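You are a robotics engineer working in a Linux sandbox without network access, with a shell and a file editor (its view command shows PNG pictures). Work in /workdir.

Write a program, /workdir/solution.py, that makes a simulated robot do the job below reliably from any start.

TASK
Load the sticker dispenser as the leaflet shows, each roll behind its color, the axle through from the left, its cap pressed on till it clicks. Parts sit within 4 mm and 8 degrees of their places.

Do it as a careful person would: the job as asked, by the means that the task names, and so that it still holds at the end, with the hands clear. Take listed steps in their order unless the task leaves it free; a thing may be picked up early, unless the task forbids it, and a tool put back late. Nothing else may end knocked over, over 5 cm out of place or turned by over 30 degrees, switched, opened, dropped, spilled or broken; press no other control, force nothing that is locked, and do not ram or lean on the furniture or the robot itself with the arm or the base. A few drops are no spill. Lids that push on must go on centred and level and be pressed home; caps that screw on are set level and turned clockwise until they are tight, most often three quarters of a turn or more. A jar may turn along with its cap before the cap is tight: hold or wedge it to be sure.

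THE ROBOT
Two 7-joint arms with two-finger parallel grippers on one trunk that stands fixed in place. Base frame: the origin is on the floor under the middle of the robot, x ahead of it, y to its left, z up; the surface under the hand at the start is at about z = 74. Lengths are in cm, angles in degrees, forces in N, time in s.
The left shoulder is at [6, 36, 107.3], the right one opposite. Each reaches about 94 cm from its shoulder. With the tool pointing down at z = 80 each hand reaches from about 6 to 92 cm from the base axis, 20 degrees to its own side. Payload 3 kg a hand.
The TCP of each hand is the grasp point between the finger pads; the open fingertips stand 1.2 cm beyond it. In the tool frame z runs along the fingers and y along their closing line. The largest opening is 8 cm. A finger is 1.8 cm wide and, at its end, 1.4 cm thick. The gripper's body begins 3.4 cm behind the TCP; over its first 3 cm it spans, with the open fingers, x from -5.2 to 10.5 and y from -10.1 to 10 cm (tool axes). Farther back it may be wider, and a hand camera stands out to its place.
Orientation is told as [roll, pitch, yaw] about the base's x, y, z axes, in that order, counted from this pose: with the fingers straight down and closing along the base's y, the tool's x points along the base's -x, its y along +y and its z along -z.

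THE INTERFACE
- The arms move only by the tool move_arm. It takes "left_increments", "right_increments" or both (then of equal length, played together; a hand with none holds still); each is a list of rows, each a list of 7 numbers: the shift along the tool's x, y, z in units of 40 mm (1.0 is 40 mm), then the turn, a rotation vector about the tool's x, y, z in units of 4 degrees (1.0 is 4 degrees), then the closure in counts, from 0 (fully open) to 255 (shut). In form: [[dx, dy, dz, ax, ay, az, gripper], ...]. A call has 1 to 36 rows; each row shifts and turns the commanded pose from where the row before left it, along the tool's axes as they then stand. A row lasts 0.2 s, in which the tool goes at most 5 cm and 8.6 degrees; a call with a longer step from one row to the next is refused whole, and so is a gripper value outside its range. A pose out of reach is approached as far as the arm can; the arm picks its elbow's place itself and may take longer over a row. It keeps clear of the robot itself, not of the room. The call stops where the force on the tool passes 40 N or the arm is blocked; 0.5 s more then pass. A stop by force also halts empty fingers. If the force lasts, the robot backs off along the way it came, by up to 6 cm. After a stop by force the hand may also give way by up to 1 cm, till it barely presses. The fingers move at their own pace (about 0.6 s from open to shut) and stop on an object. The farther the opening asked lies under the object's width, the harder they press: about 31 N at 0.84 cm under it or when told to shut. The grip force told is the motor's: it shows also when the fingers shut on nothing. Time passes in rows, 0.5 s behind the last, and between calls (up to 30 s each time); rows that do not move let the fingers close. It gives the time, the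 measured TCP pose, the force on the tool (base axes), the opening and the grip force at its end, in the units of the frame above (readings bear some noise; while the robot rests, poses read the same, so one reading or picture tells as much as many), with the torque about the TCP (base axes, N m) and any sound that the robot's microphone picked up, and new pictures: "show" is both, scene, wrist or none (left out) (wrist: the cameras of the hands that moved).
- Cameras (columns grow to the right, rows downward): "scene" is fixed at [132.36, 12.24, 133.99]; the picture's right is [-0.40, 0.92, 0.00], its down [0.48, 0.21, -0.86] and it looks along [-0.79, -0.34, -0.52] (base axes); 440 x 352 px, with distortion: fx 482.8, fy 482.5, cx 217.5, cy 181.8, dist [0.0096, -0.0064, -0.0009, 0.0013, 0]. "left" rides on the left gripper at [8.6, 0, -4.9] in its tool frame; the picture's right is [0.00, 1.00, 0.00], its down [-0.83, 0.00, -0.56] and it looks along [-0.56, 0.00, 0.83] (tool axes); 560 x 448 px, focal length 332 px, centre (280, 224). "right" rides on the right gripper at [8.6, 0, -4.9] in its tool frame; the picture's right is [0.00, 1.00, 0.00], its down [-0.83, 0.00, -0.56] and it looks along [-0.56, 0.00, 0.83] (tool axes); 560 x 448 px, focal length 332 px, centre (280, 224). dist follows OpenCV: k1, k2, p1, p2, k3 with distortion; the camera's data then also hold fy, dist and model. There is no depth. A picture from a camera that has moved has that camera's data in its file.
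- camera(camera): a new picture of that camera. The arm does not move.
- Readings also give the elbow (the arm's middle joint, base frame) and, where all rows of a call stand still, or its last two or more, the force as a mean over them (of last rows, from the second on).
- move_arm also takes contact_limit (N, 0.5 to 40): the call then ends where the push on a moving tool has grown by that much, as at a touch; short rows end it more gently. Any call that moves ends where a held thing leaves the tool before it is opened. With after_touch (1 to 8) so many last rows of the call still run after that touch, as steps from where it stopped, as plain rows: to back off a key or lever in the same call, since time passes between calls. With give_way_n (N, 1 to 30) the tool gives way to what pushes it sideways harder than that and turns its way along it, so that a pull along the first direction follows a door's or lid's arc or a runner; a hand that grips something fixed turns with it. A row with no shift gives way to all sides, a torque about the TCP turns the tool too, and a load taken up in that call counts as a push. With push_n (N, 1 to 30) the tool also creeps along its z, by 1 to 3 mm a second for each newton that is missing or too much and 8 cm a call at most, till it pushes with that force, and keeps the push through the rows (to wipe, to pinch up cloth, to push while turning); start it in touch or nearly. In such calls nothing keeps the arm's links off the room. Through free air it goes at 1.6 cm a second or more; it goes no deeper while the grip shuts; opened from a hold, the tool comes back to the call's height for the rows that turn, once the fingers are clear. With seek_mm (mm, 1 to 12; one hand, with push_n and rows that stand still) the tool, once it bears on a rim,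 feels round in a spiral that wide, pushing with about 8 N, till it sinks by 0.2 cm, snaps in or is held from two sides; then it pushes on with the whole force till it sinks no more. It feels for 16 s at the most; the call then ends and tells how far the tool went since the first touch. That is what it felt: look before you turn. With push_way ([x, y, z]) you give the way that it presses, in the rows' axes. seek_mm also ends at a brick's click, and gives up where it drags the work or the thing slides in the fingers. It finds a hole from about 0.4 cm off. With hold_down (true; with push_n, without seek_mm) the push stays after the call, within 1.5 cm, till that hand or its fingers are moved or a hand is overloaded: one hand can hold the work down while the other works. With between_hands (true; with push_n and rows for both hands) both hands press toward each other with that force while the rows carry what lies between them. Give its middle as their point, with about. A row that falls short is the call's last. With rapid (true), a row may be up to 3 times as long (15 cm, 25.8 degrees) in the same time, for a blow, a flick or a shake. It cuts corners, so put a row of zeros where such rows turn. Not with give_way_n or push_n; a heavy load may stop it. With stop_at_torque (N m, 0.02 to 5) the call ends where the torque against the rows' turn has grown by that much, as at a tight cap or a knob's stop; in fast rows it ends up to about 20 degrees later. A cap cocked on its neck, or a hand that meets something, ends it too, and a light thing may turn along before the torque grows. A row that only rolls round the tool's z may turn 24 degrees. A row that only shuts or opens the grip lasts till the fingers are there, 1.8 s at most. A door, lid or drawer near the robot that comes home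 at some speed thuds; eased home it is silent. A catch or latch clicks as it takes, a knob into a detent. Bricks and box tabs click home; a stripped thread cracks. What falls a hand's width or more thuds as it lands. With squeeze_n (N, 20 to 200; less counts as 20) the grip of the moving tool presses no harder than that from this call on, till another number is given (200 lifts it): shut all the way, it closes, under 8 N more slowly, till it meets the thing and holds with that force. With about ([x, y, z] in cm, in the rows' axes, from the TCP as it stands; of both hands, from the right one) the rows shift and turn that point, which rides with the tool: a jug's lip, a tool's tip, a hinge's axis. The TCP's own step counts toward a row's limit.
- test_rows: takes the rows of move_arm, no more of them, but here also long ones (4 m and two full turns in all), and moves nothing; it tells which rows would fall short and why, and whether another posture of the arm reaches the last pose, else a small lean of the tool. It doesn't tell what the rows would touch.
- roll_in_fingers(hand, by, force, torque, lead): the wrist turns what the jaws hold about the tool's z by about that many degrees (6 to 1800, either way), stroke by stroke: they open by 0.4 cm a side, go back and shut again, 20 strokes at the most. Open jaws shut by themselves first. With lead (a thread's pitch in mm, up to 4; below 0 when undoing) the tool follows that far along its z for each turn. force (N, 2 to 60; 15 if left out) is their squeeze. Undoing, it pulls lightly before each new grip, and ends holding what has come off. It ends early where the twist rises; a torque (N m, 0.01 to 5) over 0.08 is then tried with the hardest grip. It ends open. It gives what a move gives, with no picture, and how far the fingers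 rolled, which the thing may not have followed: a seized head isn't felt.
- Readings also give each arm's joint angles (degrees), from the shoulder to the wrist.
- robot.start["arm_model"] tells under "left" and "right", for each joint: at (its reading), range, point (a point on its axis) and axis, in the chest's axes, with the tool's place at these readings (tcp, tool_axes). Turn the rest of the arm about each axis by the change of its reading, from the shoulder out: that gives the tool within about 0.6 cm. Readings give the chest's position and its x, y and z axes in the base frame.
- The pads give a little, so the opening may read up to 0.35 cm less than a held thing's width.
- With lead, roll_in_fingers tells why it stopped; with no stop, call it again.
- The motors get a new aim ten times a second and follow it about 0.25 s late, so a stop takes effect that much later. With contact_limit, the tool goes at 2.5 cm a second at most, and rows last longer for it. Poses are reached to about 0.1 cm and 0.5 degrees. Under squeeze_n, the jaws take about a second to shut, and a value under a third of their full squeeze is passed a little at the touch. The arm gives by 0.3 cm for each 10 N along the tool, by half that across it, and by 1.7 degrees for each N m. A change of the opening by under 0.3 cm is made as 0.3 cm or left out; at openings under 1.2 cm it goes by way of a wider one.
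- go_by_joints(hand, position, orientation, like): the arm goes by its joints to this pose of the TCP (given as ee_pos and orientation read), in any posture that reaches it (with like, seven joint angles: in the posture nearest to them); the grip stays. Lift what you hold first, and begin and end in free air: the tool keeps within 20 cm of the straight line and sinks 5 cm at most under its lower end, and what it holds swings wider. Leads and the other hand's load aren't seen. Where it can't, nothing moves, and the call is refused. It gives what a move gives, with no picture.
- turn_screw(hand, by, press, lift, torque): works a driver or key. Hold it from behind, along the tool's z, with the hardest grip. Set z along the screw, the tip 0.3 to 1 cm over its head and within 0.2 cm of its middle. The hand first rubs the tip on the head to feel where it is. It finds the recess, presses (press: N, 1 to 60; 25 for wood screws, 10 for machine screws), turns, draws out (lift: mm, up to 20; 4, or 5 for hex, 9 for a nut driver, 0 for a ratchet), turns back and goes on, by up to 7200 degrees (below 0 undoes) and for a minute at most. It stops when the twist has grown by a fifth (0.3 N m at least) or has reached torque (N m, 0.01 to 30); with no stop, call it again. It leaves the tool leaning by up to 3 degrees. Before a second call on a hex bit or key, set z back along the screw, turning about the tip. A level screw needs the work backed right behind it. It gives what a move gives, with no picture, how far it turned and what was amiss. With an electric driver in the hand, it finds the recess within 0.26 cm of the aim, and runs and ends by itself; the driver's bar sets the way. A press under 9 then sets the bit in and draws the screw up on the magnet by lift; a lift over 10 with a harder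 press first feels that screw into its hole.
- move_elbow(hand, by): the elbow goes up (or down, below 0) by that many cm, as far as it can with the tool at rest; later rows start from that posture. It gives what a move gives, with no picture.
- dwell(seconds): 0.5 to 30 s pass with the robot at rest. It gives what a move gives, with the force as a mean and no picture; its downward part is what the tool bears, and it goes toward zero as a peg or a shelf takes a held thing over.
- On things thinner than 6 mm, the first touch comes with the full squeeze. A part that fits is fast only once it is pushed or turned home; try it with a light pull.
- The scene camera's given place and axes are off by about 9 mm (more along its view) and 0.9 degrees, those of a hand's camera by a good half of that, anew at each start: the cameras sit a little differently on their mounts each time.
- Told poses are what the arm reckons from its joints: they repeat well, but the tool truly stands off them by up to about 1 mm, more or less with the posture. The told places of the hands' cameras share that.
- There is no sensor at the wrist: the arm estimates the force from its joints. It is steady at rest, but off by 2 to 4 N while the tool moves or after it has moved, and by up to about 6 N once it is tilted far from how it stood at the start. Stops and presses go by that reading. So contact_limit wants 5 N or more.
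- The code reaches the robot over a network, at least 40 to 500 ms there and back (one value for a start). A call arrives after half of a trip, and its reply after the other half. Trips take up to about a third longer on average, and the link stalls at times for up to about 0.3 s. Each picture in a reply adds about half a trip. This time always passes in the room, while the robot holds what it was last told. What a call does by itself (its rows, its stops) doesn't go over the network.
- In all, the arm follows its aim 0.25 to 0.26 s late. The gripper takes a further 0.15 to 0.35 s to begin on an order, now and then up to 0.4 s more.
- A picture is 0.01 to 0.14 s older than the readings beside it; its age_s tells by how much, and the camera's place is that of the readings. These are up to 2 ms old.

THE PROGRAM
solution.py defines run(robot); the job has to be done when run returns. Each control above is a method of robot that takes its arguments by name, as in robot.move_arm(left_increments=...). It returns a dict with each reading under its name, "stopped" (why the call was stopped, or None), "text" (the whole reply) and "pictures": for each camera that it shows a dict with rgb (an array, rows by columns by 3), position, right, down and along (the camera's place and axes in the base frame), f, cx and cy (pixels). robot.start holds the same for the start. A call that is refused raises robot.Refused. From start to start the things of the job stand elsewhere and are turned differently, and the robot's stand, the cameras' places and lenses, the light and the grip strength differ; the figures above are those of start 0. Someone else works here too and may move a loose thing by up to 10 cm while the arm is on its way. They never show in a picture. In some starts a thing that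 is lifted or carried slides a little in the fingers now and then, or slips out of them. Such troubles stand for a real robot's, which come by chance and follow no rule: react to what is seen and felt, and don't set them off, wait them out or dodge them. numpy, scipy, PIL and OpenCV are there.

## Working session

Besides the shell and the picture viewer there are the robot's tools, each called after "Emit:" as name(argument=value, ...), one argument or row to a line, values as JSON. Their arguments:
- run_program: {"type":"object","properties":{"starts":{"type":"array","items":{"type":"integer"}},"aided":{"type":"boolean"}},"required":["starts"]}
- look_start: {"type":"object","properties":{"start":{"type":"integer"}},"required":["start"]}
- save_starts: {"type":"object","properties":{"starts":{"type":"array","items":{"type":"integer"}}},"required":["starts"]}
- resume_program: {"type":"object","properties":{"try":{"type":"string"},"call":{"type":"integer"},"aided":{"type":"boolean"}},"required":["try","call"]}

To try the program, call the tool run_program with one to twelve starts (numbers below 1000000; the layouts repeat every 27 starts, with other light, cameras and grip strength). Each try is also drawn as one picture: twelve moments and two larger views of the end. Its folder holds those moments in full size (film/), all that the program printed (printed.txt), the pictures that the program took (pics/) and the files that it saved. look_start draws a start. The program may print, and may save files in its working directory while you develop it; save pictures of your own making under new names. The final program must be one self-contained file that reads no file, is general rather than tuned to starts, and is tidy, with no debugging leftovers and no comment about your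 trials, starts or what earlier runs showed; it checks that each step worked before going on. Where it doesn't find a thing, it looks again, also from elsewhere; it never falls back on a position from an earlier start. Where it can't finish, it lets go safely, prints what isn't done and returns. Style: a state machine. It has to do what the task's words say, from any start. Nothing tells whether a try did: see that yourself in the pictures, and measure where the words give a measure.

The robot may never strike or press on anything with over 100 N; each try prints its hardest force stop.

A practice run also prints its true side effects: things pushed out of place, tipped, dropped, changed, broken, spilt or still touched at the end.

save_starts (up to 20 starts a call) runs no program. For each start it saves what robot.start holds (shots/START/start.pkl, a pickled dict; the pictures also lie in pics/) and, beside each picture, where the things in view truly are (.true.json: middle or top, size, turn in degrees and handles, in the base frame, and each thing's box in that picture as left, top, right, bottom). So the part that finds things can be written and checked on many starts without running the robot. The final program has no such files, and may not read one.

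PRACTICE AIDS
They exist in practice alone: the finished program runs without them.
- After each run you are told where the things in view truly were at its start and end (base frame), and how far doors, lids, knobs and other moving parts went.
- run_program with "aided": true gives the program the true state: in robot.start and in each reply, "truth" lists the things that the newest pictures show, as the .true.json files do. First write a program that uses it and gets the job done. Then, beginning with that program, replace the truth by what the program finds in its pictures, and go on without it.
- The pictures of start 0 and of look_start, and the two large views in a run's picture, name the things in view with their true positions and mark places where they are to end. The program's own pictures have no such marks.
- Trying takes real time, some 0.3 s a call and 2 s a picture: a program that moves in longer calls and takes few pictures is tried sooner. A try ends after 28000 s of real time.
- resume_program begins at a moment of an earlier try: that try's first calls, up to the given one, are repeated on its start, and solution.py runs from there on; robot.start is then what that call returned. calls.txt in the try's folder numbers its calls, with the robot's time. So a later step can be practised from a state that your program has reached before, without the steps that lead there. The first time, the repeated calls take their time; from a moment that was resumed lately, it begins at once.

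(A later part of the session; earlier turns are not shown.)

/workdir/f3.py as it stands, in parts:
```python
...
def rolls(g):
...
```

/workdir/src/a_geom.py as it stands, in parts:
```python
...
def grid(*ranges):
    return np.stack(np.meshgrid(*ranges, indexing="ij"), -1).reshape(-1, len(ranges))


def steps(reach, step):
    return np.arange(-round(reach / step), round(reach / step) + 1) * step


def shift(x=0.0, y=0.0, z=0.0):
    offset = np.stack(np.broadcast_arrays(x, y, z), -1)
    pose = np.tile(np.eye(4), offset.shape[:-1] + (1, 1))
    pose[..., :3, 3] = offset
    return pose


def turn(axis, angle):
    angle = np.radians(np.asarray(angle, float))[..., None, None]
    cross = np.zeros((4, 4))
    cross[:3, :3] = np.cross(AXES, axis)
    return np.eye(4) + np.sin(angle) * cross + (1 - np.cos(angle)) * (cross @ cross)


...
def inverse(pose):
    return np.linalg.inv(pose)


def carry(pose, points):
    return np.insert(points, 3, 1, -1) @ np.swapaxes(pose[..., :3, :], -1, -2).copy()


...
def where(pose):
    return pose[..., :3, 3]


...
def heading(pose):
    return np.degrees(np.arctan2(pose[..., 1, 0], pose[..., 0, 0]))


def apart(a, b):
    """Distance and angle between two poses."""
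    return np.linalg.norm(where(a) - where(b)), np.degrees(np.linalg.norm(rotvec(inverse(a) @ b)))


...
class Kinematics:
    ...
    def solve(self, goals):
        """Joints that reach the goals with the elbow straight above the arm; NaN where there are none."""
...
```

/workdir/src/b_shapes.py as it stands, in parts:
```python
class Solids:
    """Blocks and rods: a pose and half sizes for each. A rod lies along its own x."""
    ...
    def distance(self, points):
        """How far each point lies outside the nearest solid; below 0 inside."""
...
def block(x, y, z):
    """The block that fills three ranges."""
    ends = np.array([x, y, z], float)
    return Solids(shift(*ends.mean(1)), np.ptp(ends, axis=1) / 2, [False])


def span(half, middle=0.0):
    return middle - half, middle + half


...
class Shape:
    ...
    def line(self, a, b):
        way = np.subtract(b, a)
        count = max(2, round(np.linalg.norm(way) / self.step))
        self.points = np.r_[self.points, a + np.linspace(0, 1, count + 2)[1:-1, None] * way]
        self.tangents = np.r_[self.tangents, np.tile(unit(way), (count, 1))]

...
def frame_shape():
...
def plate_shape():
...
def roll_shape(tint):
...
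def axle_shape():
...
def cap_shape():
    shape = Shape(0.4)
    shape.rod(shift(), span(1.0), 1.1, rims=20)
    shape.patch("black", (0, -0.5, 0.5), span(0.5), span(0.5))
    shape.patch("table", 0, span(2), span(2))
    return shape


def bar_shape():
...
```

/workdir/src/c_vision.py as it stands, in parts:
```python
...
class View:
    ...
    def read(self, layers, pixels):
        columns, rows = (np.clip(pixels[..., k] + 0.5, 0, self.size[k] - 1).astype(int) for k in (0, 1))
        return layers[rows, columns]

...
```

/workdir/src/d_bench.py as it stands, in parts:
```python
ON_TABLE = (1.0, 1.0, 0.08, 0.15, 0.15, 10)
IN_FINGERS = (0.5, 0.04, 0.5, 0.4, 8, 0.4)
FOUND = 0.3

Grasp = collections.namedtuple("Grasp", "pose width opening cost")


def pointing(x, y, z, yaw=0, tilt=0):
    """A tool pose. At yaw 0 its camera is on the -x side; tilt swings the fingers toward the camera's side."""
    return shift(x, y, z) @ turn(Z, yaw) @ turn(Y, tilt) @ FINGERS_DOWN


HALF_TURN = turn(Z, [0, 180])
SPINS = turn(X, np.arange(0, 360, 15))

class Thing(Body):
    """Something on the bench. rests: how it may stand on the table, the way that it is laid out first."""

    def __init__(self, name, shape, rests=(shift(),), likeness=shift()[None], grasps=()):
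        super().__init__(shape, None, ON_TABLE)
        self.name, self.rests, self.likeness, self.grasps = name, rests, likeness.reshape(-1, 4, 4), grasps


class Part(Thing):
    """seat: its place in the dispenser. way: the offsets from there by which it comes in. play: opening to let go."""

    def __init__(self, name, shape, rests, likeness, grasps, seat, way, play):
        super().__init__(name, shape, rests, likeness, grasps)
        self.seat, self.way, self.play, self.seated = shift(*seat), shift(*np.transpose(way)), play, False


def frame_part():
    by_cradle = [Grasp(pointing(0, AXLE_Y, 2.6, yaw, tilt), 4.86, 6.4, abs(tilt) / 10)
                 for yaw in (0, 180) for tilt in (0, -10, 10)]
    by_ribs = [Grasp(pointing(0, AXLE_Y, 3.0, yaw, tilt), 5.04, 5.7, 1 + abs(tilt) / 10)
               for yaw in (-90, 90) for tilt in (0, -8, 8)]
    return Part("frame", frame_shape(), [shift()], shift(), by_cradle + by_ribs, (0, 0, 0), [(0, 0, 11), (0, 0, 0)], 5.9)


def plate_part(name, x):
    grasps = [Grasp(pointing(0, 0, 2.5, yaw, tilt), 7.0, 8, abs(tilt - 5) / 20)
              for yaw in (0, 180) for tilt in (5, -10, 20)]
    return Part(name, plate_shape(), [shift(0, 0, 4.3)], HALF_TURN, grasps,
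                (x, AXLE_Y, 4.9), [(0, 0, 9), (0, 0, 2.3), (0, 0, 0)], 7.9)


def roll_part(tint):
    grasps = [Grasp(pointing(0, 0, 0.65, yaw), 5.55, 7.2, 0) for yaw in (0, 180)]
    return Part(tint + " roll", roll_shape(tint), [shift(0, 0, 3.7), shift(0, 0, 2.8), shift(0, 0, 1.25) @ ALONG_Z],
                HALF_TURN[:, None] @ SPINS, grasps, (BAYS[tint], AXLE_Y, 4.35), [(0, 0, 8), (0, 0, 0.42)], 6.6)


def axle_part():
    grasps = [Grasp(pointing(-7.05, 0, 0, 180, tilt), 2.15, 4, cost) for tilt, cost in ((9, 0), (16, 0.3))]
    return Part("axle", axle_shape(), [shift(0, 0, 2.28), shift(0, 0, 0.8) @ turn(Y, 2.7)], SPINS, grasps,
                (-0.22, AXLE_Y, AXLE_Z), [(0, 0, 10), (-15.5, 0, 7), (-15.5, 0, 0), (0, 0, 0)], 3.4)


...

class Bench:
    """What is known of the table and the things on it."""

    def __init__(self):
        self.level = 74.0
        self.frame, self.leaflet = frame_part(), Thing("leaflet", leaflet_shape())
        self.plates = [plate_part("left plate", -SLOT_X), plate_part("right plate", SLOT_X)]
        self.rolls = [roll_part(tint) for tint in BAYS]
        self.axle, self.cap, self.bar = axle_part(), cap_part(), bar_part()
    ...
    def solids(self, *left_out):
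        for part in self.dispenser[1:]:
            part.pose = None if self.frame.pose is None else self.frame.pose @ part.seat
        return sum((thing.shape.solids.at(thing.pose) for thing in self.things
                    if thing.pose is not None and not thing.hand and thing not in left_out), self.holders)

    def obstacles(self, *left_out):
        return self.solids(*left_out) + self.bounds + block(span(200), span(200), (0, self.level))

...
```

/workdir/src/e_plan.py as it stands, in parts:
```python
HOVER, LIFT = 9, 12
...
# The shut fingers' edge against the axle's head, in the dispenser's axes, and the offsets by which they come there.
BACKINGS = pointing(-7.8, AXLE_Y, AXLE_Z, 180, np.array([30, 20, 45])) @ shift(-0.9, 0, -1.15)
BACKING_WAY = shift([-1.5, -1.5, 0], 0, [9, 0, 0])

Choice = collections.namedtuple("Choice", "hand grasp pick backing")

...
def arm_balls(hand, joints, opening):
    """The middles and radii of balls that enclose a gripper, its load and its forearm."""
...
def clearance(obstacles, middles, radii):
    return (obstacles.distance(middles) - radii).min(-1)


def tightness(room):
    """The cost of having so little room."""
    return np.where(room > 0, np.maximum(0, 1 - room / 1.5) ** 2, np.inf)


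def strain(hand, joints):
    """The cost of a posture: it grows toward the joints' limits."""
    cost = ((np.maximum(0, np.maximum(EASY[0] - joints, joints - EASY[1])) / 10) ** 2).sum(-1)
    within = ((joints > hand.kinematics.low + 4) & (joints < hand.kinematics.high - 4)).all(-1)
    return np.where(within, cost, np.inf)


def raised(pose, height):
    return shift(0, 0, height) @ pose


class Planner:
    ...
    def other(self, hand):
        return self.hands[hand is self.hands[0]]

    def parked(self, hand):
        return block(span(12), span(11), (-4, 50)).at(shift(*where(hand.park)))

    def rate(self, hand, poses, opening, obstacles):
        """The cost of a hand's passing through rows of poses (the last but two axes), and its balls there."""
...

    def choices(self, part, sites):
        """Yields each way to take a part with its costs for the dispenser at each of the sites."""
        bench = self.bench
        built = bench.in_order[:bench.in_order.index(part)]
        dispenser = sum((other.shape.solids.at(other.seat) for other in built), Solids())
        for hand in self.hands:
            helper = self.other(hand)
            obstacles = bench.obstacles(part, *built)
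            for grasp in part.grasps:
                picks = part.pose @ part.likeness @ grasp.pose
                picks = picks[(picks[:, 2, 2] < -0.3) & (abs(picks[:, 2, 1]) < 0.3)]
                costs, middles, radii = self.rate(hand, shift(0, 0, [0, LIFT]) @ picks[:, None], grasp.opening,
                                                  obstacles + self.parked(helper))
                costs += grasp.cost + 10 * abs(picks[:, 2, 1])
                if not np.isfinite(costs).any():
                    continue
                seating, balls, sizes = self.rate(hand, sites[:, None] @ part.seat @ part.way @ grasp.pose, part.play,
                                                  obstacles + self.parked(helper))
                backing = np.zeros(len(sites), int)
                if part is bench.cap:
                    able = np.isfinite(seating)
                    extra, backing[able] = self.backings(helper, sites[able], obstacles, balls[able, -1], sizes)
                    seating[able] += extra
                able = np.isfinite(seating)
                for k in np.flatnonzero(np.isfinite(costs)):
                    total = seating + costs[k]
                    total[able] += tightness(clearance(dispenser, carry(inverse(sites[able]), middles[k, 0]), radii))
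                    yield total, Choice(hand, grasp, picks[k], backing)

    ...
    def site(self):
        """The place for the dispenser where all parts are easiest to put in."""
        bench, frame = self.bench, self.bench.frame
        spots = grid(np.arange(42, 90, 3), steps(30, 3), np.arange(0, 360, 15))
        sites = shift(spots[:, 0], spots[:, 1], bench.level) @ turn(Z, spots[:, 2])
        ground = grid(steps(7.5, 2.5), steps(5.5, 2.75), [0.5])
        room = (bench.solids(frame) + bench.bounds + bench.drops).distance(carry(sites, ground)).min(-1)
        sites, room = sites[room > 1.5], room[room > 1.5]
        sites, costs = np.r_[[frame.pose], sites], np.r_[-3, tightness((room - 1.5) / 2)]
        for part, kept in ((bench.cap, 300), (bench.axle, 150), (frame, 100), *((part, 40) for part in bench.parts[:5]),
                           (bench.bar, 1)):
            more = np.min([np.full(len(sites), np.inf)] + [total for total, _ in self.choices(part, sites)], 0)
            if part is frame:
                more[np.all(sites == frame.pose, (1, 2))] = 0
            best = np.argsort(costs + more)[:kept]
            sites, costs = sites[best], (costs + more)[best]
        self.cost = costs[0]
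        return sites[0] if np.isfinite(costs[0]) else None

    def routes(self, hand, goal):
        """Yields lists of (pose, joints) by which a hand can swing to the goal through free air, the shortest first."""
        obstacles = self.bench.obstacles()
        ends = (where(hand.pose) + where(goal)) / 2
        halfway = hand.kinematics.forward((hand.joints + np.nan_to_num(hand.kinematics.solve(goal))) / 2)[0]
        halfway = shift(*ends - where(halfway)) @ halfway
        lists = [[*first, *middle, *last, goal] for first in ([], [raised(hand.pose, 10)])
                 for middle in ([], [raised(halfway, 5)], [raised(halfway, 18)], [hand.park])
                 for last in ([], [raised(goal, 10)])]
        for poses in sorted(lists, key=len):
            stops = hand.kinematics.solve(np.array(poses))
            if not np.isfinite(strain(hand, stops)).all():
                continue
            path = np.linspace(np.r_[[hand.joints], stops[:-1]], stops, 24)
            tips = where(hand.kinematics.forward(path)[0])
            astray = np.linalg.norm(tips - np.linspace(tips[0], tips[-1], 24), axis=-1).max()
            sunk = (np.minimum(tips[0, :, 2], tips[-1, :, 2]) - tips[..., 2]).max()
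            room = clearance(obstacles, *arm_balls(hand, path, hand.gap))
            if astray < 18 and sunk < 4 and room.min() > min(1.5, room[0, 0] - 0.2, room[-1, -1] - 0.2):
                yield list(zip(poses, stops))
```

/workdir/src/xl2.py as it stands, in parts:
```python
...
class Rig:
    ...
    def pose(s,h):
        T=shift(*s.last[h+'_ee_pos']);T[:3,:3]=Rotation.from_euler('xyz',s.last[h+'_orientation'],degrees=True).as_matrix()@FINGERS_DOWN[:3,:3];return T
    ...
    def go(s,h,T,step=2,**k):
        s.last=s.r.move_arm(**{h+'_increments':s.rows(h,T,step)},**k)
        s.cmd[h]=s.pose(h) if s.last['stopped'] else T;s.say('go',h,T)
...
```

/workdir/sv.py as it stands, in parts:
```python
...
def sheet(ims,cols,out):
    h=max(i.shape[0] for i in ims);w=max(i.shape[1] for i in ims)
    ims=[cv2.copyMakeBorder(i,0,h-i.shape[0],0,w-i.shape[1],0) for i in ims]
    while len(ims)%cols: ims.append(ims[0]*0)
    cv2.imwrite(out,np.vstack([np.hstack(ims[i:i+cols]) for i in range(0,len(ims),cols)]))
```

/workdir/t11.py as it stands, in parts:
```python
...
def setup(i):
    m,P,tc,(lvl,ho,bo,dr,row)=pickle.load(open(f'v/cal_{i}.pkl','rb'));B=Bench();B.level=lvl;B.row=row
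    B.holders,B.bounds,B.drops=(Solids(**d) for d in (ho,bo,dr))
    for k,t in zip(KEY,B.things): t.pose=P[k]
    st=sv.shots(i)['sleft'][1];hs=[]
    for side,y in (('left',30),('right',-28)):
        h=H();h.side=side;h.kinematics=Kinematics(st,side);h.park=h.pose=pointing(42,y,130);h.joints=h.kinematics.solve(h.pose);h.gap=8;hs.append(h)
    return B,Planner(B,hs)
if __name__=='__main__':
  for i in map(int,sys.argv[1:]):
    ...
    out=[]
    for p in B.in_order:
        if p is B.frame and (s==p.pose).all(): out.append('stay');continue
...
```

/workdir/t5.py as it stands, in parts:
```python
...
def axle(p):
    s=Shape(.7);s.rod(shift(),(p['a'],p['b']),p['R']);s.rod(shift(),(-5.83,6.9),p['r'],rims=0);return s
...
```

View /workdir/start0/pics/000_scene.png

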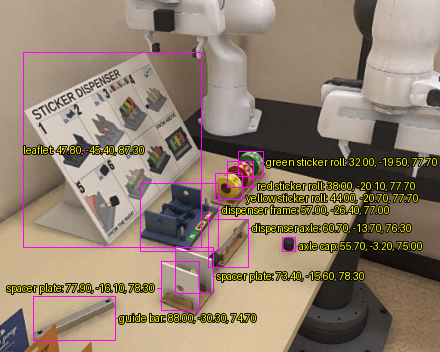

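```bash
cd /workdir; cat > t12.py <<'E'
from t11 import *
for i in map(int,sys.argv[1:]):
    B,PL=setup(i);o=[]
    for part in B.in_order:
        built=B.in_order[:B.in_order.index(part)];best=[]
        for hand in PL.hands:
            b=[]
            for g in part.grasps:
                picks=part.pose@part.likeness@g.pose;picks=picks[(picks[:,2,2]<-.3)&(abs(picks[:,2,1])<.3)]
                b.append(PL.rate(hand,shift(0,0,[0,LIFT])@picks[:,None],g.opening,B.obstacles(part,*built)+PL.parked(PL.other(hand)))[0].min())
            best.append(min(b))
        o.append('%s %.1f/%.1f'%(part.name[:5],*best))
    print(i,*o,where(B.rolls[0].pose)[:2].round(),where(B.rolls[2].pose)[:2].round())
E
OMP_NUM_THREADS=1 python t12.py 103 104 105 110 116 118 119 125 126
```

```text
103 frame 0.6/0.0 left  inf/0.0 right 0.0/0.0 green 0.0/1.6 yello 0.0/0.2 red r 0.0/0.6 axle inf/0.2 cap 0.9/0.9 guide 0.2/0.2 [ 35. -23.] [ 41. -22.]
104 frame 0.1/0.0 left  0.3/0.0 right 0.0/0.0 green 0.0/0.7 yello 0.0/0.2 red r 0.0/0.5 axle 0.3/0.3 cap 0.7/0.7 guide 0.3/0.3 [ 33. -16.] [ 39. -16.]
105 frame 0.0/0.0 left  0.0/0.0 right 0.1/0.0 green 0.0/inf yello 0.0/0.4 red r 0.0/1.6 axle 0.4/0.4 cap 0.5/0.5 guide 0.2/0.2 [ 28. -21.] [ 34. -22.]
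110 frame 0.0/0.0 left  0.0/0.0 right 0.0/0.0 green 0.0/1.7 yello 0.0/0.4 red r 0.0/0.6 axle 0.2/0.2 cap 0.6/0.6 guide 0.3/0.3 [ 28. -17.] [ 34. -17.]
116 frame 0.0/0.0 left  0.0/0.0 right 0.0/0.0 green 0.0/0.8 yello 0.0/0.2 red r 0.0/0.5 axle 0.2/0.2 cap 0.7/0.7 guide 0.2/0.2 [ 32. -16.] [ 38. -15.]
118 frame 0.0/0.0 left  0.0/0.0 right 0.0/0.0 green 0.0/0.4 yello 0.0/0.0 red r 0.0/0.4 axle 0.3/0.3 cap 0.7/0.7 guide 0.4/0.3 [ 34. -11.] [ 40. -11.]
119 frame inf/0.0 left  inf/0.0 right inf/inf green 0.0/0.4 yello 0.0/0.0 red r 0.0/0.0 axle inf/inf cap 0.9/0.9 guide 0.2/0.2 [ 42. -13.] [ 48. -13.]
125 frame inf/0.0 left  0.0/inf right 0.0/inf green 0.0/0.0 yello 0.0/0.0 red r 0.0/0.0 axle 0.1/inf cap 0.8/0.8 guide 0.2/0.2 [ 52. -21.] [ 57. -17.]
126 frame 0.0/0.0 left  0.0/0.0 right inf/inf green 0.0/0.3 yello 0.0/0.0 red r 0.0/0.0 axle 1.0/1.5 cap 0.5/0.5 guide 0.3/0.3 [ 41. -11.] [ 47. -10.]
```

```bash
cd /workdir; cat > t12.py <<'E'
from t11 import *
def why(hand,pose,opening,obs):
    j=hand.kinematics.solve(pose)
    if np.isnan(j).any(): return 'noIK'
    m,r=arm_balls(hand,j,opening);d=np.array([obs[[k]].distance(m)-r for k in range(len(obs.rods))]);a,b=np.unravel_index(d.argmin(),d.shape)
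    return f'J{j.round()} s{strain(hand,j):.1f} room {d.min():.1f} ball {carry(inverse(pose),m[b][None])[0].round(1)} solid {where(obs.poses[a]).round()} {obs.halves[a].round(1)}'
if __name__=='__main__':
  for i,k in ((119,1),(119,5),(126,1)):
    B,PL=setup(i);part=B.parts[k];print(i,part.name,where(part.pose))
    built=B.in_order[:B.in_order.index(part)];g=part.grasps[0];picks=part.pose@part.likeness@g.pose;picks=picks[(picks[:,2,2]<-.3)&(abs(picks[:,2,1])<.1)]
    for p in picks:
        for h in PL.hands: print('  ',h.side,why(h,p,g.opening,B.obstacles(part,*built)),'|',why(h,raised(p,12),g.opening,B.obstacles(part,*built))[:50])
  for i in (104,105,110,116,118):
    B,PL=setup(i);o=PL.choices
    def ch(part,sites):
        r=list(o(part,sites));print(part.name[:5],len(sites),np.isfinite(np.min([t for t,_ in r],0)).sum(),end='; ');return r
    PL.choices=ch;PL.site();print()
E
OMP_NUM_THREADS=1 python t12.py
```

```text
119 right plate [86.84 -4.07 78.15]
   left noIK | noIK
   right noIK | noIK
   left noIK | noIK
   right noIK | noIK
119 axle [69.56 -3.65 75.92]
   left noIK | noIK
   right noIK | noIK
126 right plate [85.18  1.5  78.39]
   left noIK | noIK
   right noIK | noIK
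   left noIK | noIK
   right noIK | noIK
cap 193 2; axle 193 30; frame 150 147; left  100 100; right 40 40; green 40 40; yello 40 40; red r 40 40; guide 40 40; 
cap 331 11; axle 300 73; frame 150 144; left  100 83; right 40 36; green 40 0; yello 40 35; red r 40 29; guide 40 33; 
cap 113 1; axle 113 26; frame 113 91; left  100 83; right 40 40; green 40 40; yello 40 40; red r 40 40; guide 40 37; 
cap 335 2; axle 300 91; frame 150 125; left  100 75; right 40 14; green 40 13; yello 40 8; red r 40 11; guide 40 24; 
cap 215 1; axle 215 36; frame 150 138; left  100 100; right 40 40; green 40 40; yello 40 40; red r 40 40; guide 40 40; 
```

```bash
cd /workdir; cat > t13.py <<'E'
from t12 import *
B,PL=setup(110);print('row',where(B.row),heading(B.row))
part=B.cap;g=part.grasps[0]
for h in PL.hands:
  print(h.side)
  for x in (45,60,75):
    for y in (-25,-10,5):
        S=shift(x,y,74)@turn(Z,np.arange(0,360,15))
        P=S[:,None]@part.seat@part.way@g.pose;j=h.kinematics.solve(P);s=strain(h,j).max(-1)
        print(x,y,' '.join('  .' if np.isnan(jj).any() else '  L' if np.isinf(v) else '%3d'%v for v,jj in zip(s,j)))
B,PL=setup(119);part=B.axle;built=B.in_order[:6];h=PL.hands[1]
for tilt in (2,9):
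    picks=part.pose@part.likeness@pointing(-7.05,0,0,180,tilt);picks=picks[(picks[:,2,2]<-.3)&(abs(picks[:,2,1])<.3)]
    for p in picks: print(where(p),why(h,p,4,B.obstacles(part,*built)))
E
OMP_NUM_THREADS=1 python t13.py
```

```text
row [ 71.89 -11.79  73.89] 176.05418167928684
left
45 -25   .   .   .   0   0   0   0   1   L   2   0   0   0   0   .   .   .   .   .   .   .   .   .   .
45 -10   .   2   0   0   0   0   0   0   .   .   0   0   0   0   0   0   0   .   .   .   .   .   .   .
45 5   0   0   0   0   0   0   0   0   0   .   .   0   0   0   0   0   0   0   0   .   .   .   .   .
60 -25   .   .   .   .   0   0   0   0   3   .   0   0   0   0   .   .   .   .   .   .   .   .   .   .
60 -10   .   .   .   3   0   0   0   0   0   L   3   0   0   0   0   0   .   .   .   .   .   .   .   .
60 5   .   .   .   0   0   0   0   0   0   2   L   1   0   0   0   0   0   0   .   .   .   .   .   .
75 -25   .   .   .   .   .   .   1   0   0   L   0   0   2   .   .   .   .   .   .   .   .   .   .   .
75 -10   .   .   .   .   .   0   0   0   0   3   .   0   0   0   0   .   .   .   .   .   .   .   .   .
75 5   .   .   .   .   .   0   0   0   0   0   .   L   0   0   0   0   .   .   .   .   .   .   .   .
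right
45 -25   0   0   0   0   0   0   0   0   0   0   0   L   L   L   L   L   0   0   0   0   0   0   0   0
45 -10   0   .   .   .   0   0   0   0   0   0   0   0   0   L   L   L   0   0   0   0   0   0   0   0
45 5   .   .   .   .   .   .   .   0   0   0   0   0   0   0   2   L   2   0   0   0   0   0   0   0
60 -25   .   .   .   .   .   0   0   0   0   0   0   0   .   .   0   0   0   0   0   0   0   2   .   .
60 -10   .   .   .   .   .   .   1   0   0   0   0   0   0   .   .   0   0   0   0   0   0   0   .   .
60 5   .   .   .   .   .   .   .   .   0   0   0   0   0   0   .   .   0   0   0   0   0   .   .   .
75 -25   .   .   .   .   .   .   .   0   0   0   0   0   .   .   0   0   0   0   0   .   .   .   .   .
75 -10   .   .   .   .   .   .   .   .   0   0   0   0   0   .   L   0   0   0   0   4   .   .   .   .
75 5   .   .   .   .   .   .   .   .   .   0   0   0   0   1   L   0   0   0   0   .   .   .   .   .
[76.61 -3.59 75.92] J[24. 71.  0. 51.  1. 60. 23.] s0.0 room 0.8 ball [-0.9  3.3  1.1] solid [ 0.  0. 37.] [200.  200.   36.9]
[76.61 -3.59 75.92] noIK
[76.61 -3.59 75.92] J[22. 66.  0. 61. 19. 50.  9.] s0.0 room -0.1 ball [-0.9 -3.3  1.1] solid [ 0.  0. 37.] [200.  200.   36.9]
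[76.61 -3.59 75.92] noIK
[76.61 -3.59 75.92] noIK
[76.61 -3.59 75.92] J[21. 73.  0. 47. 19. 65. 11.] s0.0 room -0.1 ball [-0.9 -3.3  1.1] solid [ 0.  0. 37.] [200.  200.   36.9]
```

```bash
cd /workdir; python - <<'E'
s=open('src/d_bench.py').read()
s=s.replace("""    grasps = [Grasp(pointing(-7.05, 0, 0, 180, tilt), 2.15, 4, cost) for tilt, cost in ((9, 0), (16, 0.3))]""",
"""    grasps = [Grasp(pointing(-7.05, 0, 0.35, yaw, tilt), 2.15, 3.8, cost)
              for yaw, tilt, cost in ((180, 9, 0), (180, 18, 0.3), (180, 1, 0.5), (0, 0, 1))]""")
s=s.replace("""abs(tilt - 5) / 20)
              for yaw in (0, 180) for tilt in (5, -10, 20)]""","""abs(tilt - 5) / 20)
              for yaw in (0, 180) for tilt in (5, -10, 20, 32)]""")
s=s.replace("""        return self.solids(*left_out) + self.bounds + block(span(200), span(200), (0, self.level))""",
"""        return self.solids(*left_out) + self.bounds + TRUNK + block(span(200), span(200), (0, self.level))""")
s=s.replace("""FOUND = 0.3
""","""FOUND = 0.3
TRUNK = block((-40, 13), span(50), (0, 118)) + Solids(shift(6, [-36, 36], 60) @ ALONG_Z, [(58, 11, 11)] * 2, [True] * 2)
""")
open('src/d_bench.py','w').write(s)
s=open('src/e_plan.py').read()
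s=s.replace("""BACKINGS = pointing(-7.8, AXLE_Y, AXLE_Z, 180, np.array([30, 20, 45])) @ shift(-0.9, 0, -1.15)""",
"""BACKINGS = np.array([pointing(-7.8, AXLE_Y, AXLE_Z - 0.3, yaw, tilt) @ shift(-0.9 if yaw else 0.9, 0, -1.15)
                     for yaw, tilt in ((180, 20), (0, -15), (180, 3), (0, -2), (180, 40))])""")
s=s.replace("grid(np.arange(42, 90, 3), steps(30, 3), np.arange(0, 360, 15))","grid(np.arange(38, 80, 2), steps(32, 2), np.arange(0, 360, 10))")
open('src/e_plan.py','w').write(s)
E
(OMP_NUM_THREADS=1 python t8.py $(seq 100 113) >v/o1 2>&1 &  OMP_NUM_THREADS=1 python t8.py $(seq 114 126) >v/o2 2>&1; wait); cat v/o1 v/o2 | cut -c 12-120 | awk '{print}' | head -30 | cut -d']' -f2- | tr '\n' ' ' | cut -c1-1500
echo
(OMP_NUM_THREADS=1 python t11.py $(seq 100 113) >v/o1 2>&1 &  OMP_NUM_THREADS=1 python t11.py $(seq 114 126) >v/o2 2>&1; wait); cat v/o1 v/o2
```

```text
 mk [53 44 49 59 46 56 48 64 60 52 57 62] err [1 3 2 1 1 1 0 1 1 1] lvl -0.08 edge -18.9  mk [46 59 44 61 45 59 49 59 59 42 48 65] err [1 1 1 2 1 0 0 3 1 1] lvl -0.14 edge -19.0  mk [64 61 48 57 44 53 47 55 52 45 48 61] err [0 3 0 1 1 1 1 1 0 1] lvl -0.12 edge -19.0  mk [55 58 44 55 49 53 49 66 62 53 54 66] err [0 3 1 0 1 0 1 2 0 0] lvl -0.14 edge -18.9  mk [59 42 37 50 50 56 48 60 58 54 52 57] err [1 5 1 1 0 1 1 2 0 0] lvl -0.16 edge -18.9  mk [64 61 53 63 52 60 60 60 59 55 59 62] err [0 1 1 1 1 1 1 1 0 1] lvl -0.07 edge -19.0  mk [59 55 40 61 44 48 49 62 62 47 54 67] err [1 3 1 1 1 1 1 4 1 1] lvl -0.11 edge -19.0  mk [49 51 35 43 43 52 47 56 60 57 54 60] err [1 3 2 0 1 1 1 0 1 1] lvl -0.15 edge -19.0  mk [59 53 41 58 51 52 53 60 58 50 52 61] err [1 2 0 0 0 2 2 3 1 3] lvl -0.26 edge -19.2  mk [61 63 39 56 50 54 50 60 57 52 60 64] err [1 2 1 1 1 0 0 2 1 1] lvl -0.21 edge -18.8  mk [41 52 52 62 45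 59 50 61 63 42 49 60] err [0 1 1 0 1 1 1 3 1 1] lvl -0.01 edge -19.0  mk [56 53 51 42 52 61 56 65 65 58 57 65] err [0 6 0 0 1 1 1 2 1 1] lvl -0.07 edge -19.0  mk [46 53 51 58 47 55 56 63 62 58 52 68] err [0 1 0 0 1 0 1 1 1 2] lvl -0.10 edge -19.0  mk [52 46 37 61 44 51 47 57 62 48 51 62] err [0 2 1 1 1 1 1 2 1 0] lvl -0.11 edge -19.1  mk [56 58 39 50 51 62 57 65 65 43 52 63] err [1 4 1 1 1 1 1 4 1 1] lvl -0.07 edge -18.9  mk [63 60 41 65 54 63 57 66 67 60 58 62] err [1 2 0 1 1 1 1 2 1 1] lvl -0.01 edge -18.9  mk [47 56 38 63 52 60 54 62 60 45 61 69] err [1 2 1 2 2 2 1 3 2 2] lvl -0.0

100 none
101 none
102 none
103 none
104 none
105 none
106 6.1s 2.9 [ 63. -21.] -162 -> [48.  0.] 90 r0:0.1 r0:0.0 r0:0.0 l1:0.5 r0:0.4 l1:0.1 r1:0.3 l0:0.9 l3:0.4
107 3.6s 2.9 [82.  6.] -16 -> [60.  4.] 90 l5:1.1 l4:0.0 l4:0.0 r0:0.0 r0:0.0 r0:0.0 l0:0.1 l0:1.0 r0:0.2
108 none
109 5.9s 4.0 [ 61. -15.] -8 -> [40.  2.] 90 r0:0.1 r0:0.0 r0:0.1 l1:0.7 r0:0.0 l1:0.5 l2:0.8 l0:1.3 l3:0.3
110 none
111 none
112 none
113 5.1s 4.9 [ 62. -21.] -113 -> [44.  0.] 100 r9:1.0 r0:0.0 r1:0.8 l1:0.1 r0:0.0 l1:0.6 r0:0.4 l0:0.9 l3:0.3
114 none
115 none
116 none
117 none
118 none
119 none
120 4.7s 4.4 [ 79. -20.] -13 -> [44.  0.] 100 r9:1.0 r1:0.8 r0:0.0 l1:0.3 r0:0.0 l1:0.2 r0:0.4 l0:1.0 r0:0.3
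121 none
122 none
123 none
124 none
125 none
126 4.6s 5.8 [ 69. -13.] -143 -> [42.  6.] 90 r9:1.0 l5:0.8 l3:1.4 l1:0.0 r0:0.0 r0:0.1 l2:0.5 l0:0.8 l3:0.3
```

```bash
cd /workdir; python - <<'E'
s=open('src/d_bench.py').read()
a=s.index('class Thing(Body)');b=s.index('class Bench:')
s=s[:a]+'''class Thing(Body):
    """Something on the bench. rests: how it may stand on the table, the way that it is laid out first."""

    def __init__(self, name, shape, rests=(shift(),)):
        super().__init__(shape, None, ON_TABLE)
        self.name, self.rests = name, rests


class Part(Thing):
    """likeness: the turns that leave it as it is. turning: how it is turned over where it lies wrong for fitting."""

    def __init__(self, name, shape, rests, likeness, fitting, turning=None):
        super().__init__(name, shape, rests)
        self.likeness, self.fitting, self.turning, self.seated = likeness.reshape(-1, 4, 4), fitting, turning, False


def way(*offsets):
    return shift(*np.transpose(offsets))


def frame_part():
    by_cradle = [Grasp(pointing(0, AXLE_Y, 2.6, yaw, tilt), 4.86, 6.4, abs(tilt) / 10)
                 for yaw in (0, 180) for tilt in (0, -10, 10)]
    by_ribs = [Grasp(pointing(0, AXLE_Y, 3.0, yaw, tilt), 5.04, 5.7, 1 + abs(tilt) / 10)
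               for yaw in (-90, 90) for tilt in (0, -8, 8)]
    return Part("frame", frame_shape(), [shift()], shift(),
                Placing(by_cradle + by_ribs, shift(), way((0, 0, 11), (0, 0, 0)), 5.9))


def plate_part(name, x):
    grasps = [Grasp(pointing(0, 0, 2.5, yaw, tilt), 7.0, 8, abs(tilt - 5) / 20)
              for yaw in (0, 180) for tilt in (5, -10, 20, 32)]
    return Part(name, plate_shape(), [shift(0, 0, 4.3)], HALF_TURN,
                Placing(grasps, shift(x, AXLE_Y, 4.9), way((0, 0, 9), (0, 0, 2.3), (0, 0, 0)), 7.9))


def roll_part(tint):
    grasps = [Grasp(pointing(0, 0, 0.65, yaw), 5.55, 7.2, 0) for yaw in (0, 180)]
    return Part(tint + " roll", roll_shape(tint), [shift(0, 0, 3.7), shift(0, 0, 2.8), shift(0, 0, 1.25) @ ALONG_Z],
                HALF_TURN[:, None] @ SPINS,
                Placing(grasps, shift(BAYS[tint], AXLE_Y, 4.35), way((0, 0, 8), (0, 0, 0.42)), 6.6))


def axle_part():
    grasps = [Grasp(pointing(-7.05, 0, 0.35, yaw, tilt), 2.15, 3.8, cost)
              for yaw, tilt, cost in ((180, 9, 0), (180, 18, 0.3), (180, 1, 0.5), (0, 0, 1))]
    return Part("axle", axle_shape(), [shift(0, 0, 2.28), shift(0, 0, 0.8) @ turn(Y, 2.7)], SPINS,
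                Placing(grasps, shift(-0.22, AXLE_Y, AXLE_Z),
                        way((0, 0, 10), (-15.5, 0, 7), (-15.5, 0, 0), (0, 0, 0)), 3.4))


def cap_part():
    lying = [Grasp(pointing(0.55, 0, 0.55, yaw, tilt), 2.15, 3.8, cost)
             for yaw, tilt, cost in ((180, -15, 0), (0, 15, 0), (180, -2, 0.3), (0, 2, 0.3))]
    standing = [Grasp(pointing(0.7, 0, 0, 0, 68), 2.15, 4, 0)]
    return Part("cap", cap_shape(), [shift(0, 0, 1) @ ALONG_Z, shift(0, 0, 1.1)], SPINS,
                Placing(lying, shift(WALL_X + 1, AXLE_Y, AXLE_Z), way((2.5, 0, 7), (2.5, 0, 0), (0, 0, 0)), 3.4),
                Placing(standing, shift(), way((0, 0, 7), (0, 0, 1.55)) @ turn(Y, -24), 3.0))


def bar_part():
    grasps = [Grasp(turn(Z, yaw) @ pointing(x, 0, 1.25, 0, tilt), 1.35, 3.4, cost)
              for yaw in (0, 180) for x, tilt, cost in ((0, 0, 0), (4, 10, 1), (4, 22, 1.2))]
    return Part("guide bar", bar_shape(), [shift(0, 0, 0.7)], HALF_TURN[:, None] @ turn(X, [0, 180]),
                Placing(grasps, shift(0, PIN_Y, 3.3), way((0, 0, 8), (0, 0, 2.1), (0, 0, 1.2)), 1.75))


'''+s[b:]
s=s.replace('''Grasp = collections.namedtuple("Grasp", "pose width opening cost")
''','''# A tool pose in a part's axes, the width that the fingers find there, and the opening with which they come.
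Grasp = collections.namedtuple("Grasp", "pose width opening cost")
# How a part is put somewhere: its seat there, the offsets from the seat by which it comes, the opening to let go.
Placing = collections.namedtuple("Placing", "grasps seat way play")
''')
s=s.replace("self.frame.pose @ part.seat","self.frame.pose @ part.fitting.seat")
open('src/d_bench.py','w').write(s)

s=open('src/e_plan.py').read()
a=s.index('    def choices(');b=s.index('    def routes(')
s=s[:a]+'''    def puttings(self, hand, placing, grasp, sites, obstacles):
        """The cost of a placing at each site and, for the cap, the number of the pose that backs the axle."""
        poses = sites[:, None] @ placing.seat @ placing.way @ grasp.pose
        costs, middles, radii = self.rate(hand, poses, placing.play, obstacles + self.parked(self.other(hand)))
        backings, able = np.zeros(len(sites), int), np.isfinite(costs)
        if placing is self.bench.cap.fitting:
            more, backings[able] = self.backings(self.other(hand), sites[able], obstacles, middles[able, -1], radii)
            costs[able] += more
        return costs + grasp.cost, backings

    def takings(self, hand, part, grasp, obstacles):
        """The poses from above that give a grasp of a part, each with its cost and the arm's balls."""
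        picks = part.pose @ part.likeness @ grasp.pose
        picks = picks[(picks[:, 2, 2] < -0.7) & (abs(picks[:, 2, 1]) < 0.3)]
        costs, middles, radii = self.rate(hand, shift(0, 0, [0, LIFT]) @ picks[:, None], grasp.opening,
                                          obstacles + self.parked(self.other(hand)))
        return [(picks[k], costs[k] + 10 * abs(picks[k, 2, 1]), middles[k, 0], radii)
                for k in np.flatnonzero(np.isfinite(costs))]

    def choose(self, part, placing, sites, extra=0):
        """The best way to take a part to one of the sites, which may have extra costs; None if there is none."""
        bench, options = self.bench, [(np.inf, None)]
        beside = bench.obstacles(part, *bench.dispenser) if placing is part.fitting else bench.obstacles(part)
        for hand, grasp in itertools.product(self.hands, placing.grasps):
            takings = self.takings(hand, part, grasp, bench.obstacles(part))
            if takings:
                costs, backings = self.puttings(hand, placing, grasp, sites, beside)
                k = np.argmin(costs + extra)
                options += [((costs + extra)[k] + cost + np.sum(np.divide(apart(hand.pose, pick), (100, 300))),
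                             Choice(part, placing, sites[k], hand, grasp, pick, BACKINGS[backings[k]]))
                            for pick, cost, _, _ in takings]
        return min(options, key=lambda option: option[0])[1]

    def ease(self, part, sites):
        """The least cost of fitting a part, in its turn, for the dispenser at each of the sites."""
        bench, least = self.bench, np.full(len(sites), np.inf)
        built = bench.in_order[:bench.in_order.index(part)]
        dispenser = sum((other.shape.solids.at(other.fitting.seat) for other in built), Solids())
        obstacles = bench.obstacles(part, *built)
        for hand, grasp in itertools.product(self.hands, part.fitting.grasps):
            takings = self.takings(hand, part, grasp, obstacles)
            if takings or part is bench.cap:
                costs, _ = self.puttings(hand, part.fitting, grasp, sites, obstacles)
                able = np.isfinite(costs)
                taking = [cost + tightness(clearance(dispenser, carry(inverse(sites[able]), middles), radii))
                          for _, cost, middles, radii in takings]
                least[able] = np.minimum(least[able], costs[able] + np.min(taking or 0, 0))
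        return least

    def free_sites(self, part, halves, step, yaws):
        """Poses on the table with free ground of the given half sizes, and the costs of their tightness."""
        bench = self.bench
        spots = grid(np.arange(36, 80, step), steps(32, step), [bench.level])
        taken = bench.solids(part) + bench.bounds + bench.drops
        spots = spots[taken.distance(spots) > min(halves)]
        sites = (shift(*spots.T)[:, None] @ turn(Z, np.arange(0, 360, yaws))).reshape(-1, 4, 4)
        room = taken.distance(carry(sites, grid(*(np.linspace(*span(half), 5) for half in halves), [0.5]))).min(-1)
        return sites[room > 1.2], tightness((room[room > 1.2] - 1.2) / 2)

    def site(self):
        """The place for the dispenser where all parts are easiest to put in; where it stands if that will do."""
        bench, frame = self.bench, self.bench.frame
        sites, costs = self.free_sites(frame, (7.5, 5.5), 2, 15)
        sites, costs = np.r_[[frame.pose], sites], np.r_[-3, costs]
        for part, kept in ((bench.axle, 400), (bench.cap, 150), (frame, 80), *((part, 40) for part in bench.parts[:5]),
                           (bench.bar, 1)):
            more = self.ease(part, sites)
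            if part is frame:
                more[np.all(sites == frame.pose, (1, 2))] = 0
            best = np.argsort(costs + more)[:kept]
            sites, costs = sites[best], (costs + more)[best]
        self.cost = costs[0]
        return sites[0] if np.isfinite(costs[0]) else None

    def turning(self, part):
        """The best way to turn a part over on free ground, near its seat in the dispenser."""
        sites, costs = self.free_sites(part, (2.5, 2.5), 3, 30)
        seat = where(self.bench.frame.pose @ part.fitting.seat)
        costs = costs + np.linalg.norm(where(sites) - seat, axis=1) / 20
        near = np.argsort(costs)[:400]
        return self.choose(part, part.turning, sites[near], costs[near])

'''+s[b:]
s=s.replace('"hand grasp pick backing"','"part placing site hand grasp pick backing"')
open('src/e_plan.py','w').write(s)
s=open('t11.py').read()
a=s.index('    for p in B.in_order')
s=s[:a]+'''    f0=B.frame.pose;t0=time.time()
    for p in B.in_order:
        if p is B.frame and (s==p.pose).all(): out.append('stay');continue
        cost=PL.ease(p,s[None])[0]
        if p is B.cap:
            c=PL.turning(p)
            if c is None: out.append('NOTURN');continue
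            out.append('T'+c.hand.side[0]+str(where(c.site)[:2].astype(int)));p.pose=c.site@p.rests[1]
        c=PL.choose(p,p.fitting,s[None])
        if c is None: out.append('NONE');continue
        out.append('%s%d:%.1f'%(c.hand.side[0],[g is c.grasp for g in p.fitting.grasps].index(True),cost))
        if p is B.frame: p.pose=s
        else: p.seated=True
    print(i,'%.0f+%.0fs'%(t1,time.time()-t0),'%.1f'%PL.cost,where(f0)[:2].astype(int),round(heading(f0)),'->',where(s)[:2].astype(int),round(heading(s)),*out,flush=True)
'''
open('t11.py','w').write(s)
E
(OMP_NUM_THREADS=1 python t11.py $(seq 100 113) >v/o1 2>&1 &  OMP_NUM_THREADS=1 python t11.py $(seq 114 126) >v/o2 2>&1; wait); cat v/o1 v/o2
```

```text
100 none
101 none
102 none
103 none
104 none
105 none
106 7+5s 1.4 [ 63 -20] -162 -> [48  0] -90 r3:0.1 r4:0.0 r4:0.0 l0:0.5 r1:0.0 l0:0.0 r0:0.0 Tr[ 60 -18] r1:0.4 l0:0.4
107 2+3s 1.8 [81  5] -16 -> [60  4] 90 l5:1.1 l4:0.0 l4:0.0 r0:0.0 r0:0.0 r0:0.0 l0:0.1 Tl[60 18] l0:0.0 r0:0.2
108 none
109 8+4s 1.8 [ 61 -15] -8 -> [ 60 -18] -15 r0:0.0 r0:0.0 r0:0.1 l0:0.7 r1:0.0 l0:0.0 l0:0.1 Tr[ 75 -15] NONE l0:0.3
110 none
111 none
112 none
113 7+3s 0.1 [ 62 -21] -113 -> [ 62 -21] -113 stay r4:0.0 r5:0.8 r1:1.6 r1:0.0 r1:0.3 r0:0.1 Tl[ 45 -27] r1:0.2 l0:0.3
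114 none
115 none
116 none
117 none
118 7+4s 2.2 [ 65 -10] 101 -> [ 60 -14] -15 r0:0.0 l0:0.0 r0:0.0 l0:0.8 r0:0.0 l0:0.0 l0:0.4 Tl[ 75 -12] NONE r0:0.3
119 7+4s 3.1 [ 70 -18] 4 -> [ 68 -18] -30 r0:0.1 r1:0.8 r3:1.4 l0:0.0 r1:0.0 r0:0.0 r2:0.6 Tl[57 -3] r1:0.1 r0:0.2
120 5+4s 4.2 [ 78 -20] -13 -> [44 -2] -90 r9:1.0 r5:0.8 r4:0.0 l0:0.3 r1:0.0 l0:0.0 r0:0.2 Tr[ 60 -15] r2:0.5 l1:1.4
121 none
122 none
123 none
124 none
125 4+6s 2.7 [78 -5] 43 -> [46 -4] 120 r0:0.0 l4:0.0 l4:0.0 r0:0.0 r0:0.0 r0:0.0 l2:0.5 Tl[57  0] l2:0.9 l3:0.2
126 6+4s 3.5 [ 69 -12] -143 -> [ 66 -14] -15 r3:0.1 l1:0.8 l7:1.4 l0:0.0 r1:0.0 r0:0.0 l2:0.5 Tl[54  0] r1:0.0 r3:0.4
```

```bash
cd /workdir; cat > t14.py <<'E'
from t12 import *
def top(B,sites=(),cols=()):
    g=grid(np.arange(0,110,.25),np.arange(-60,50,.25),[0]);im=np.zeros((len(g),3))
    for z,c in ((74.4,(90,90,90)),(78,(0,160,0)),(84,(0,160,220)),(95,(0,0,220))): im[B.obstacles().distance(g+[0,0,z])<0]=c
    im[B.drops.distance(g+[0,0,74])<0]+=(90,0,0);im=im.reshape(440,440,3).astype(np.uint8)
    for s,c in zip(sites,cols):
        p=(where(s)[:2]-[0,-60])*4;q=p+s[:2,0]*5;cv2.line(im,tuple(p[::-1].astype(int).tolist()),tuple(q[::-1].astype(int).tolist()),c,1)
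    return im[::-1,::-1].copy()
ims=[]
for i in (100,101,110):
    B,PL=setup(i);S,c=PL.free_sites(B.frame,(7.5,5.5),2,15);S=np.r_[[B.frame.pose],S]
    E=[np.isfinite(PL.ease(p,S)) for p in B.in_order];print(i,len(S),[int(e.sum()) for e in E],np.all(E,0).sum(),[int(e[0]) for e in E])
    ims.append(top(B,S,[(255,255,255) if e else (100,60,100) for e in E[6]]))
sheet(ims,3,'v/a.png')
E
OMP_NUM_THREADS=1 python t14.py
```

```text
100 301 [242, 301, 301, 0, 301, 0, 129, 56, 294] 0 [1, 1, 1, 0, 1, 0, 1, 0, 0]
101 899 [897, 899, 898, 0, 700, 0, 394, 139, 893] 0 [1, 1, 1, 0, 1, 0, 0, 0, 1]
110 281 [279, 281, 281, 0, 280, 0, 111, 50, 269] 0 [1, 1, 1, 0, 1, 0, 0, 0, 0]
```

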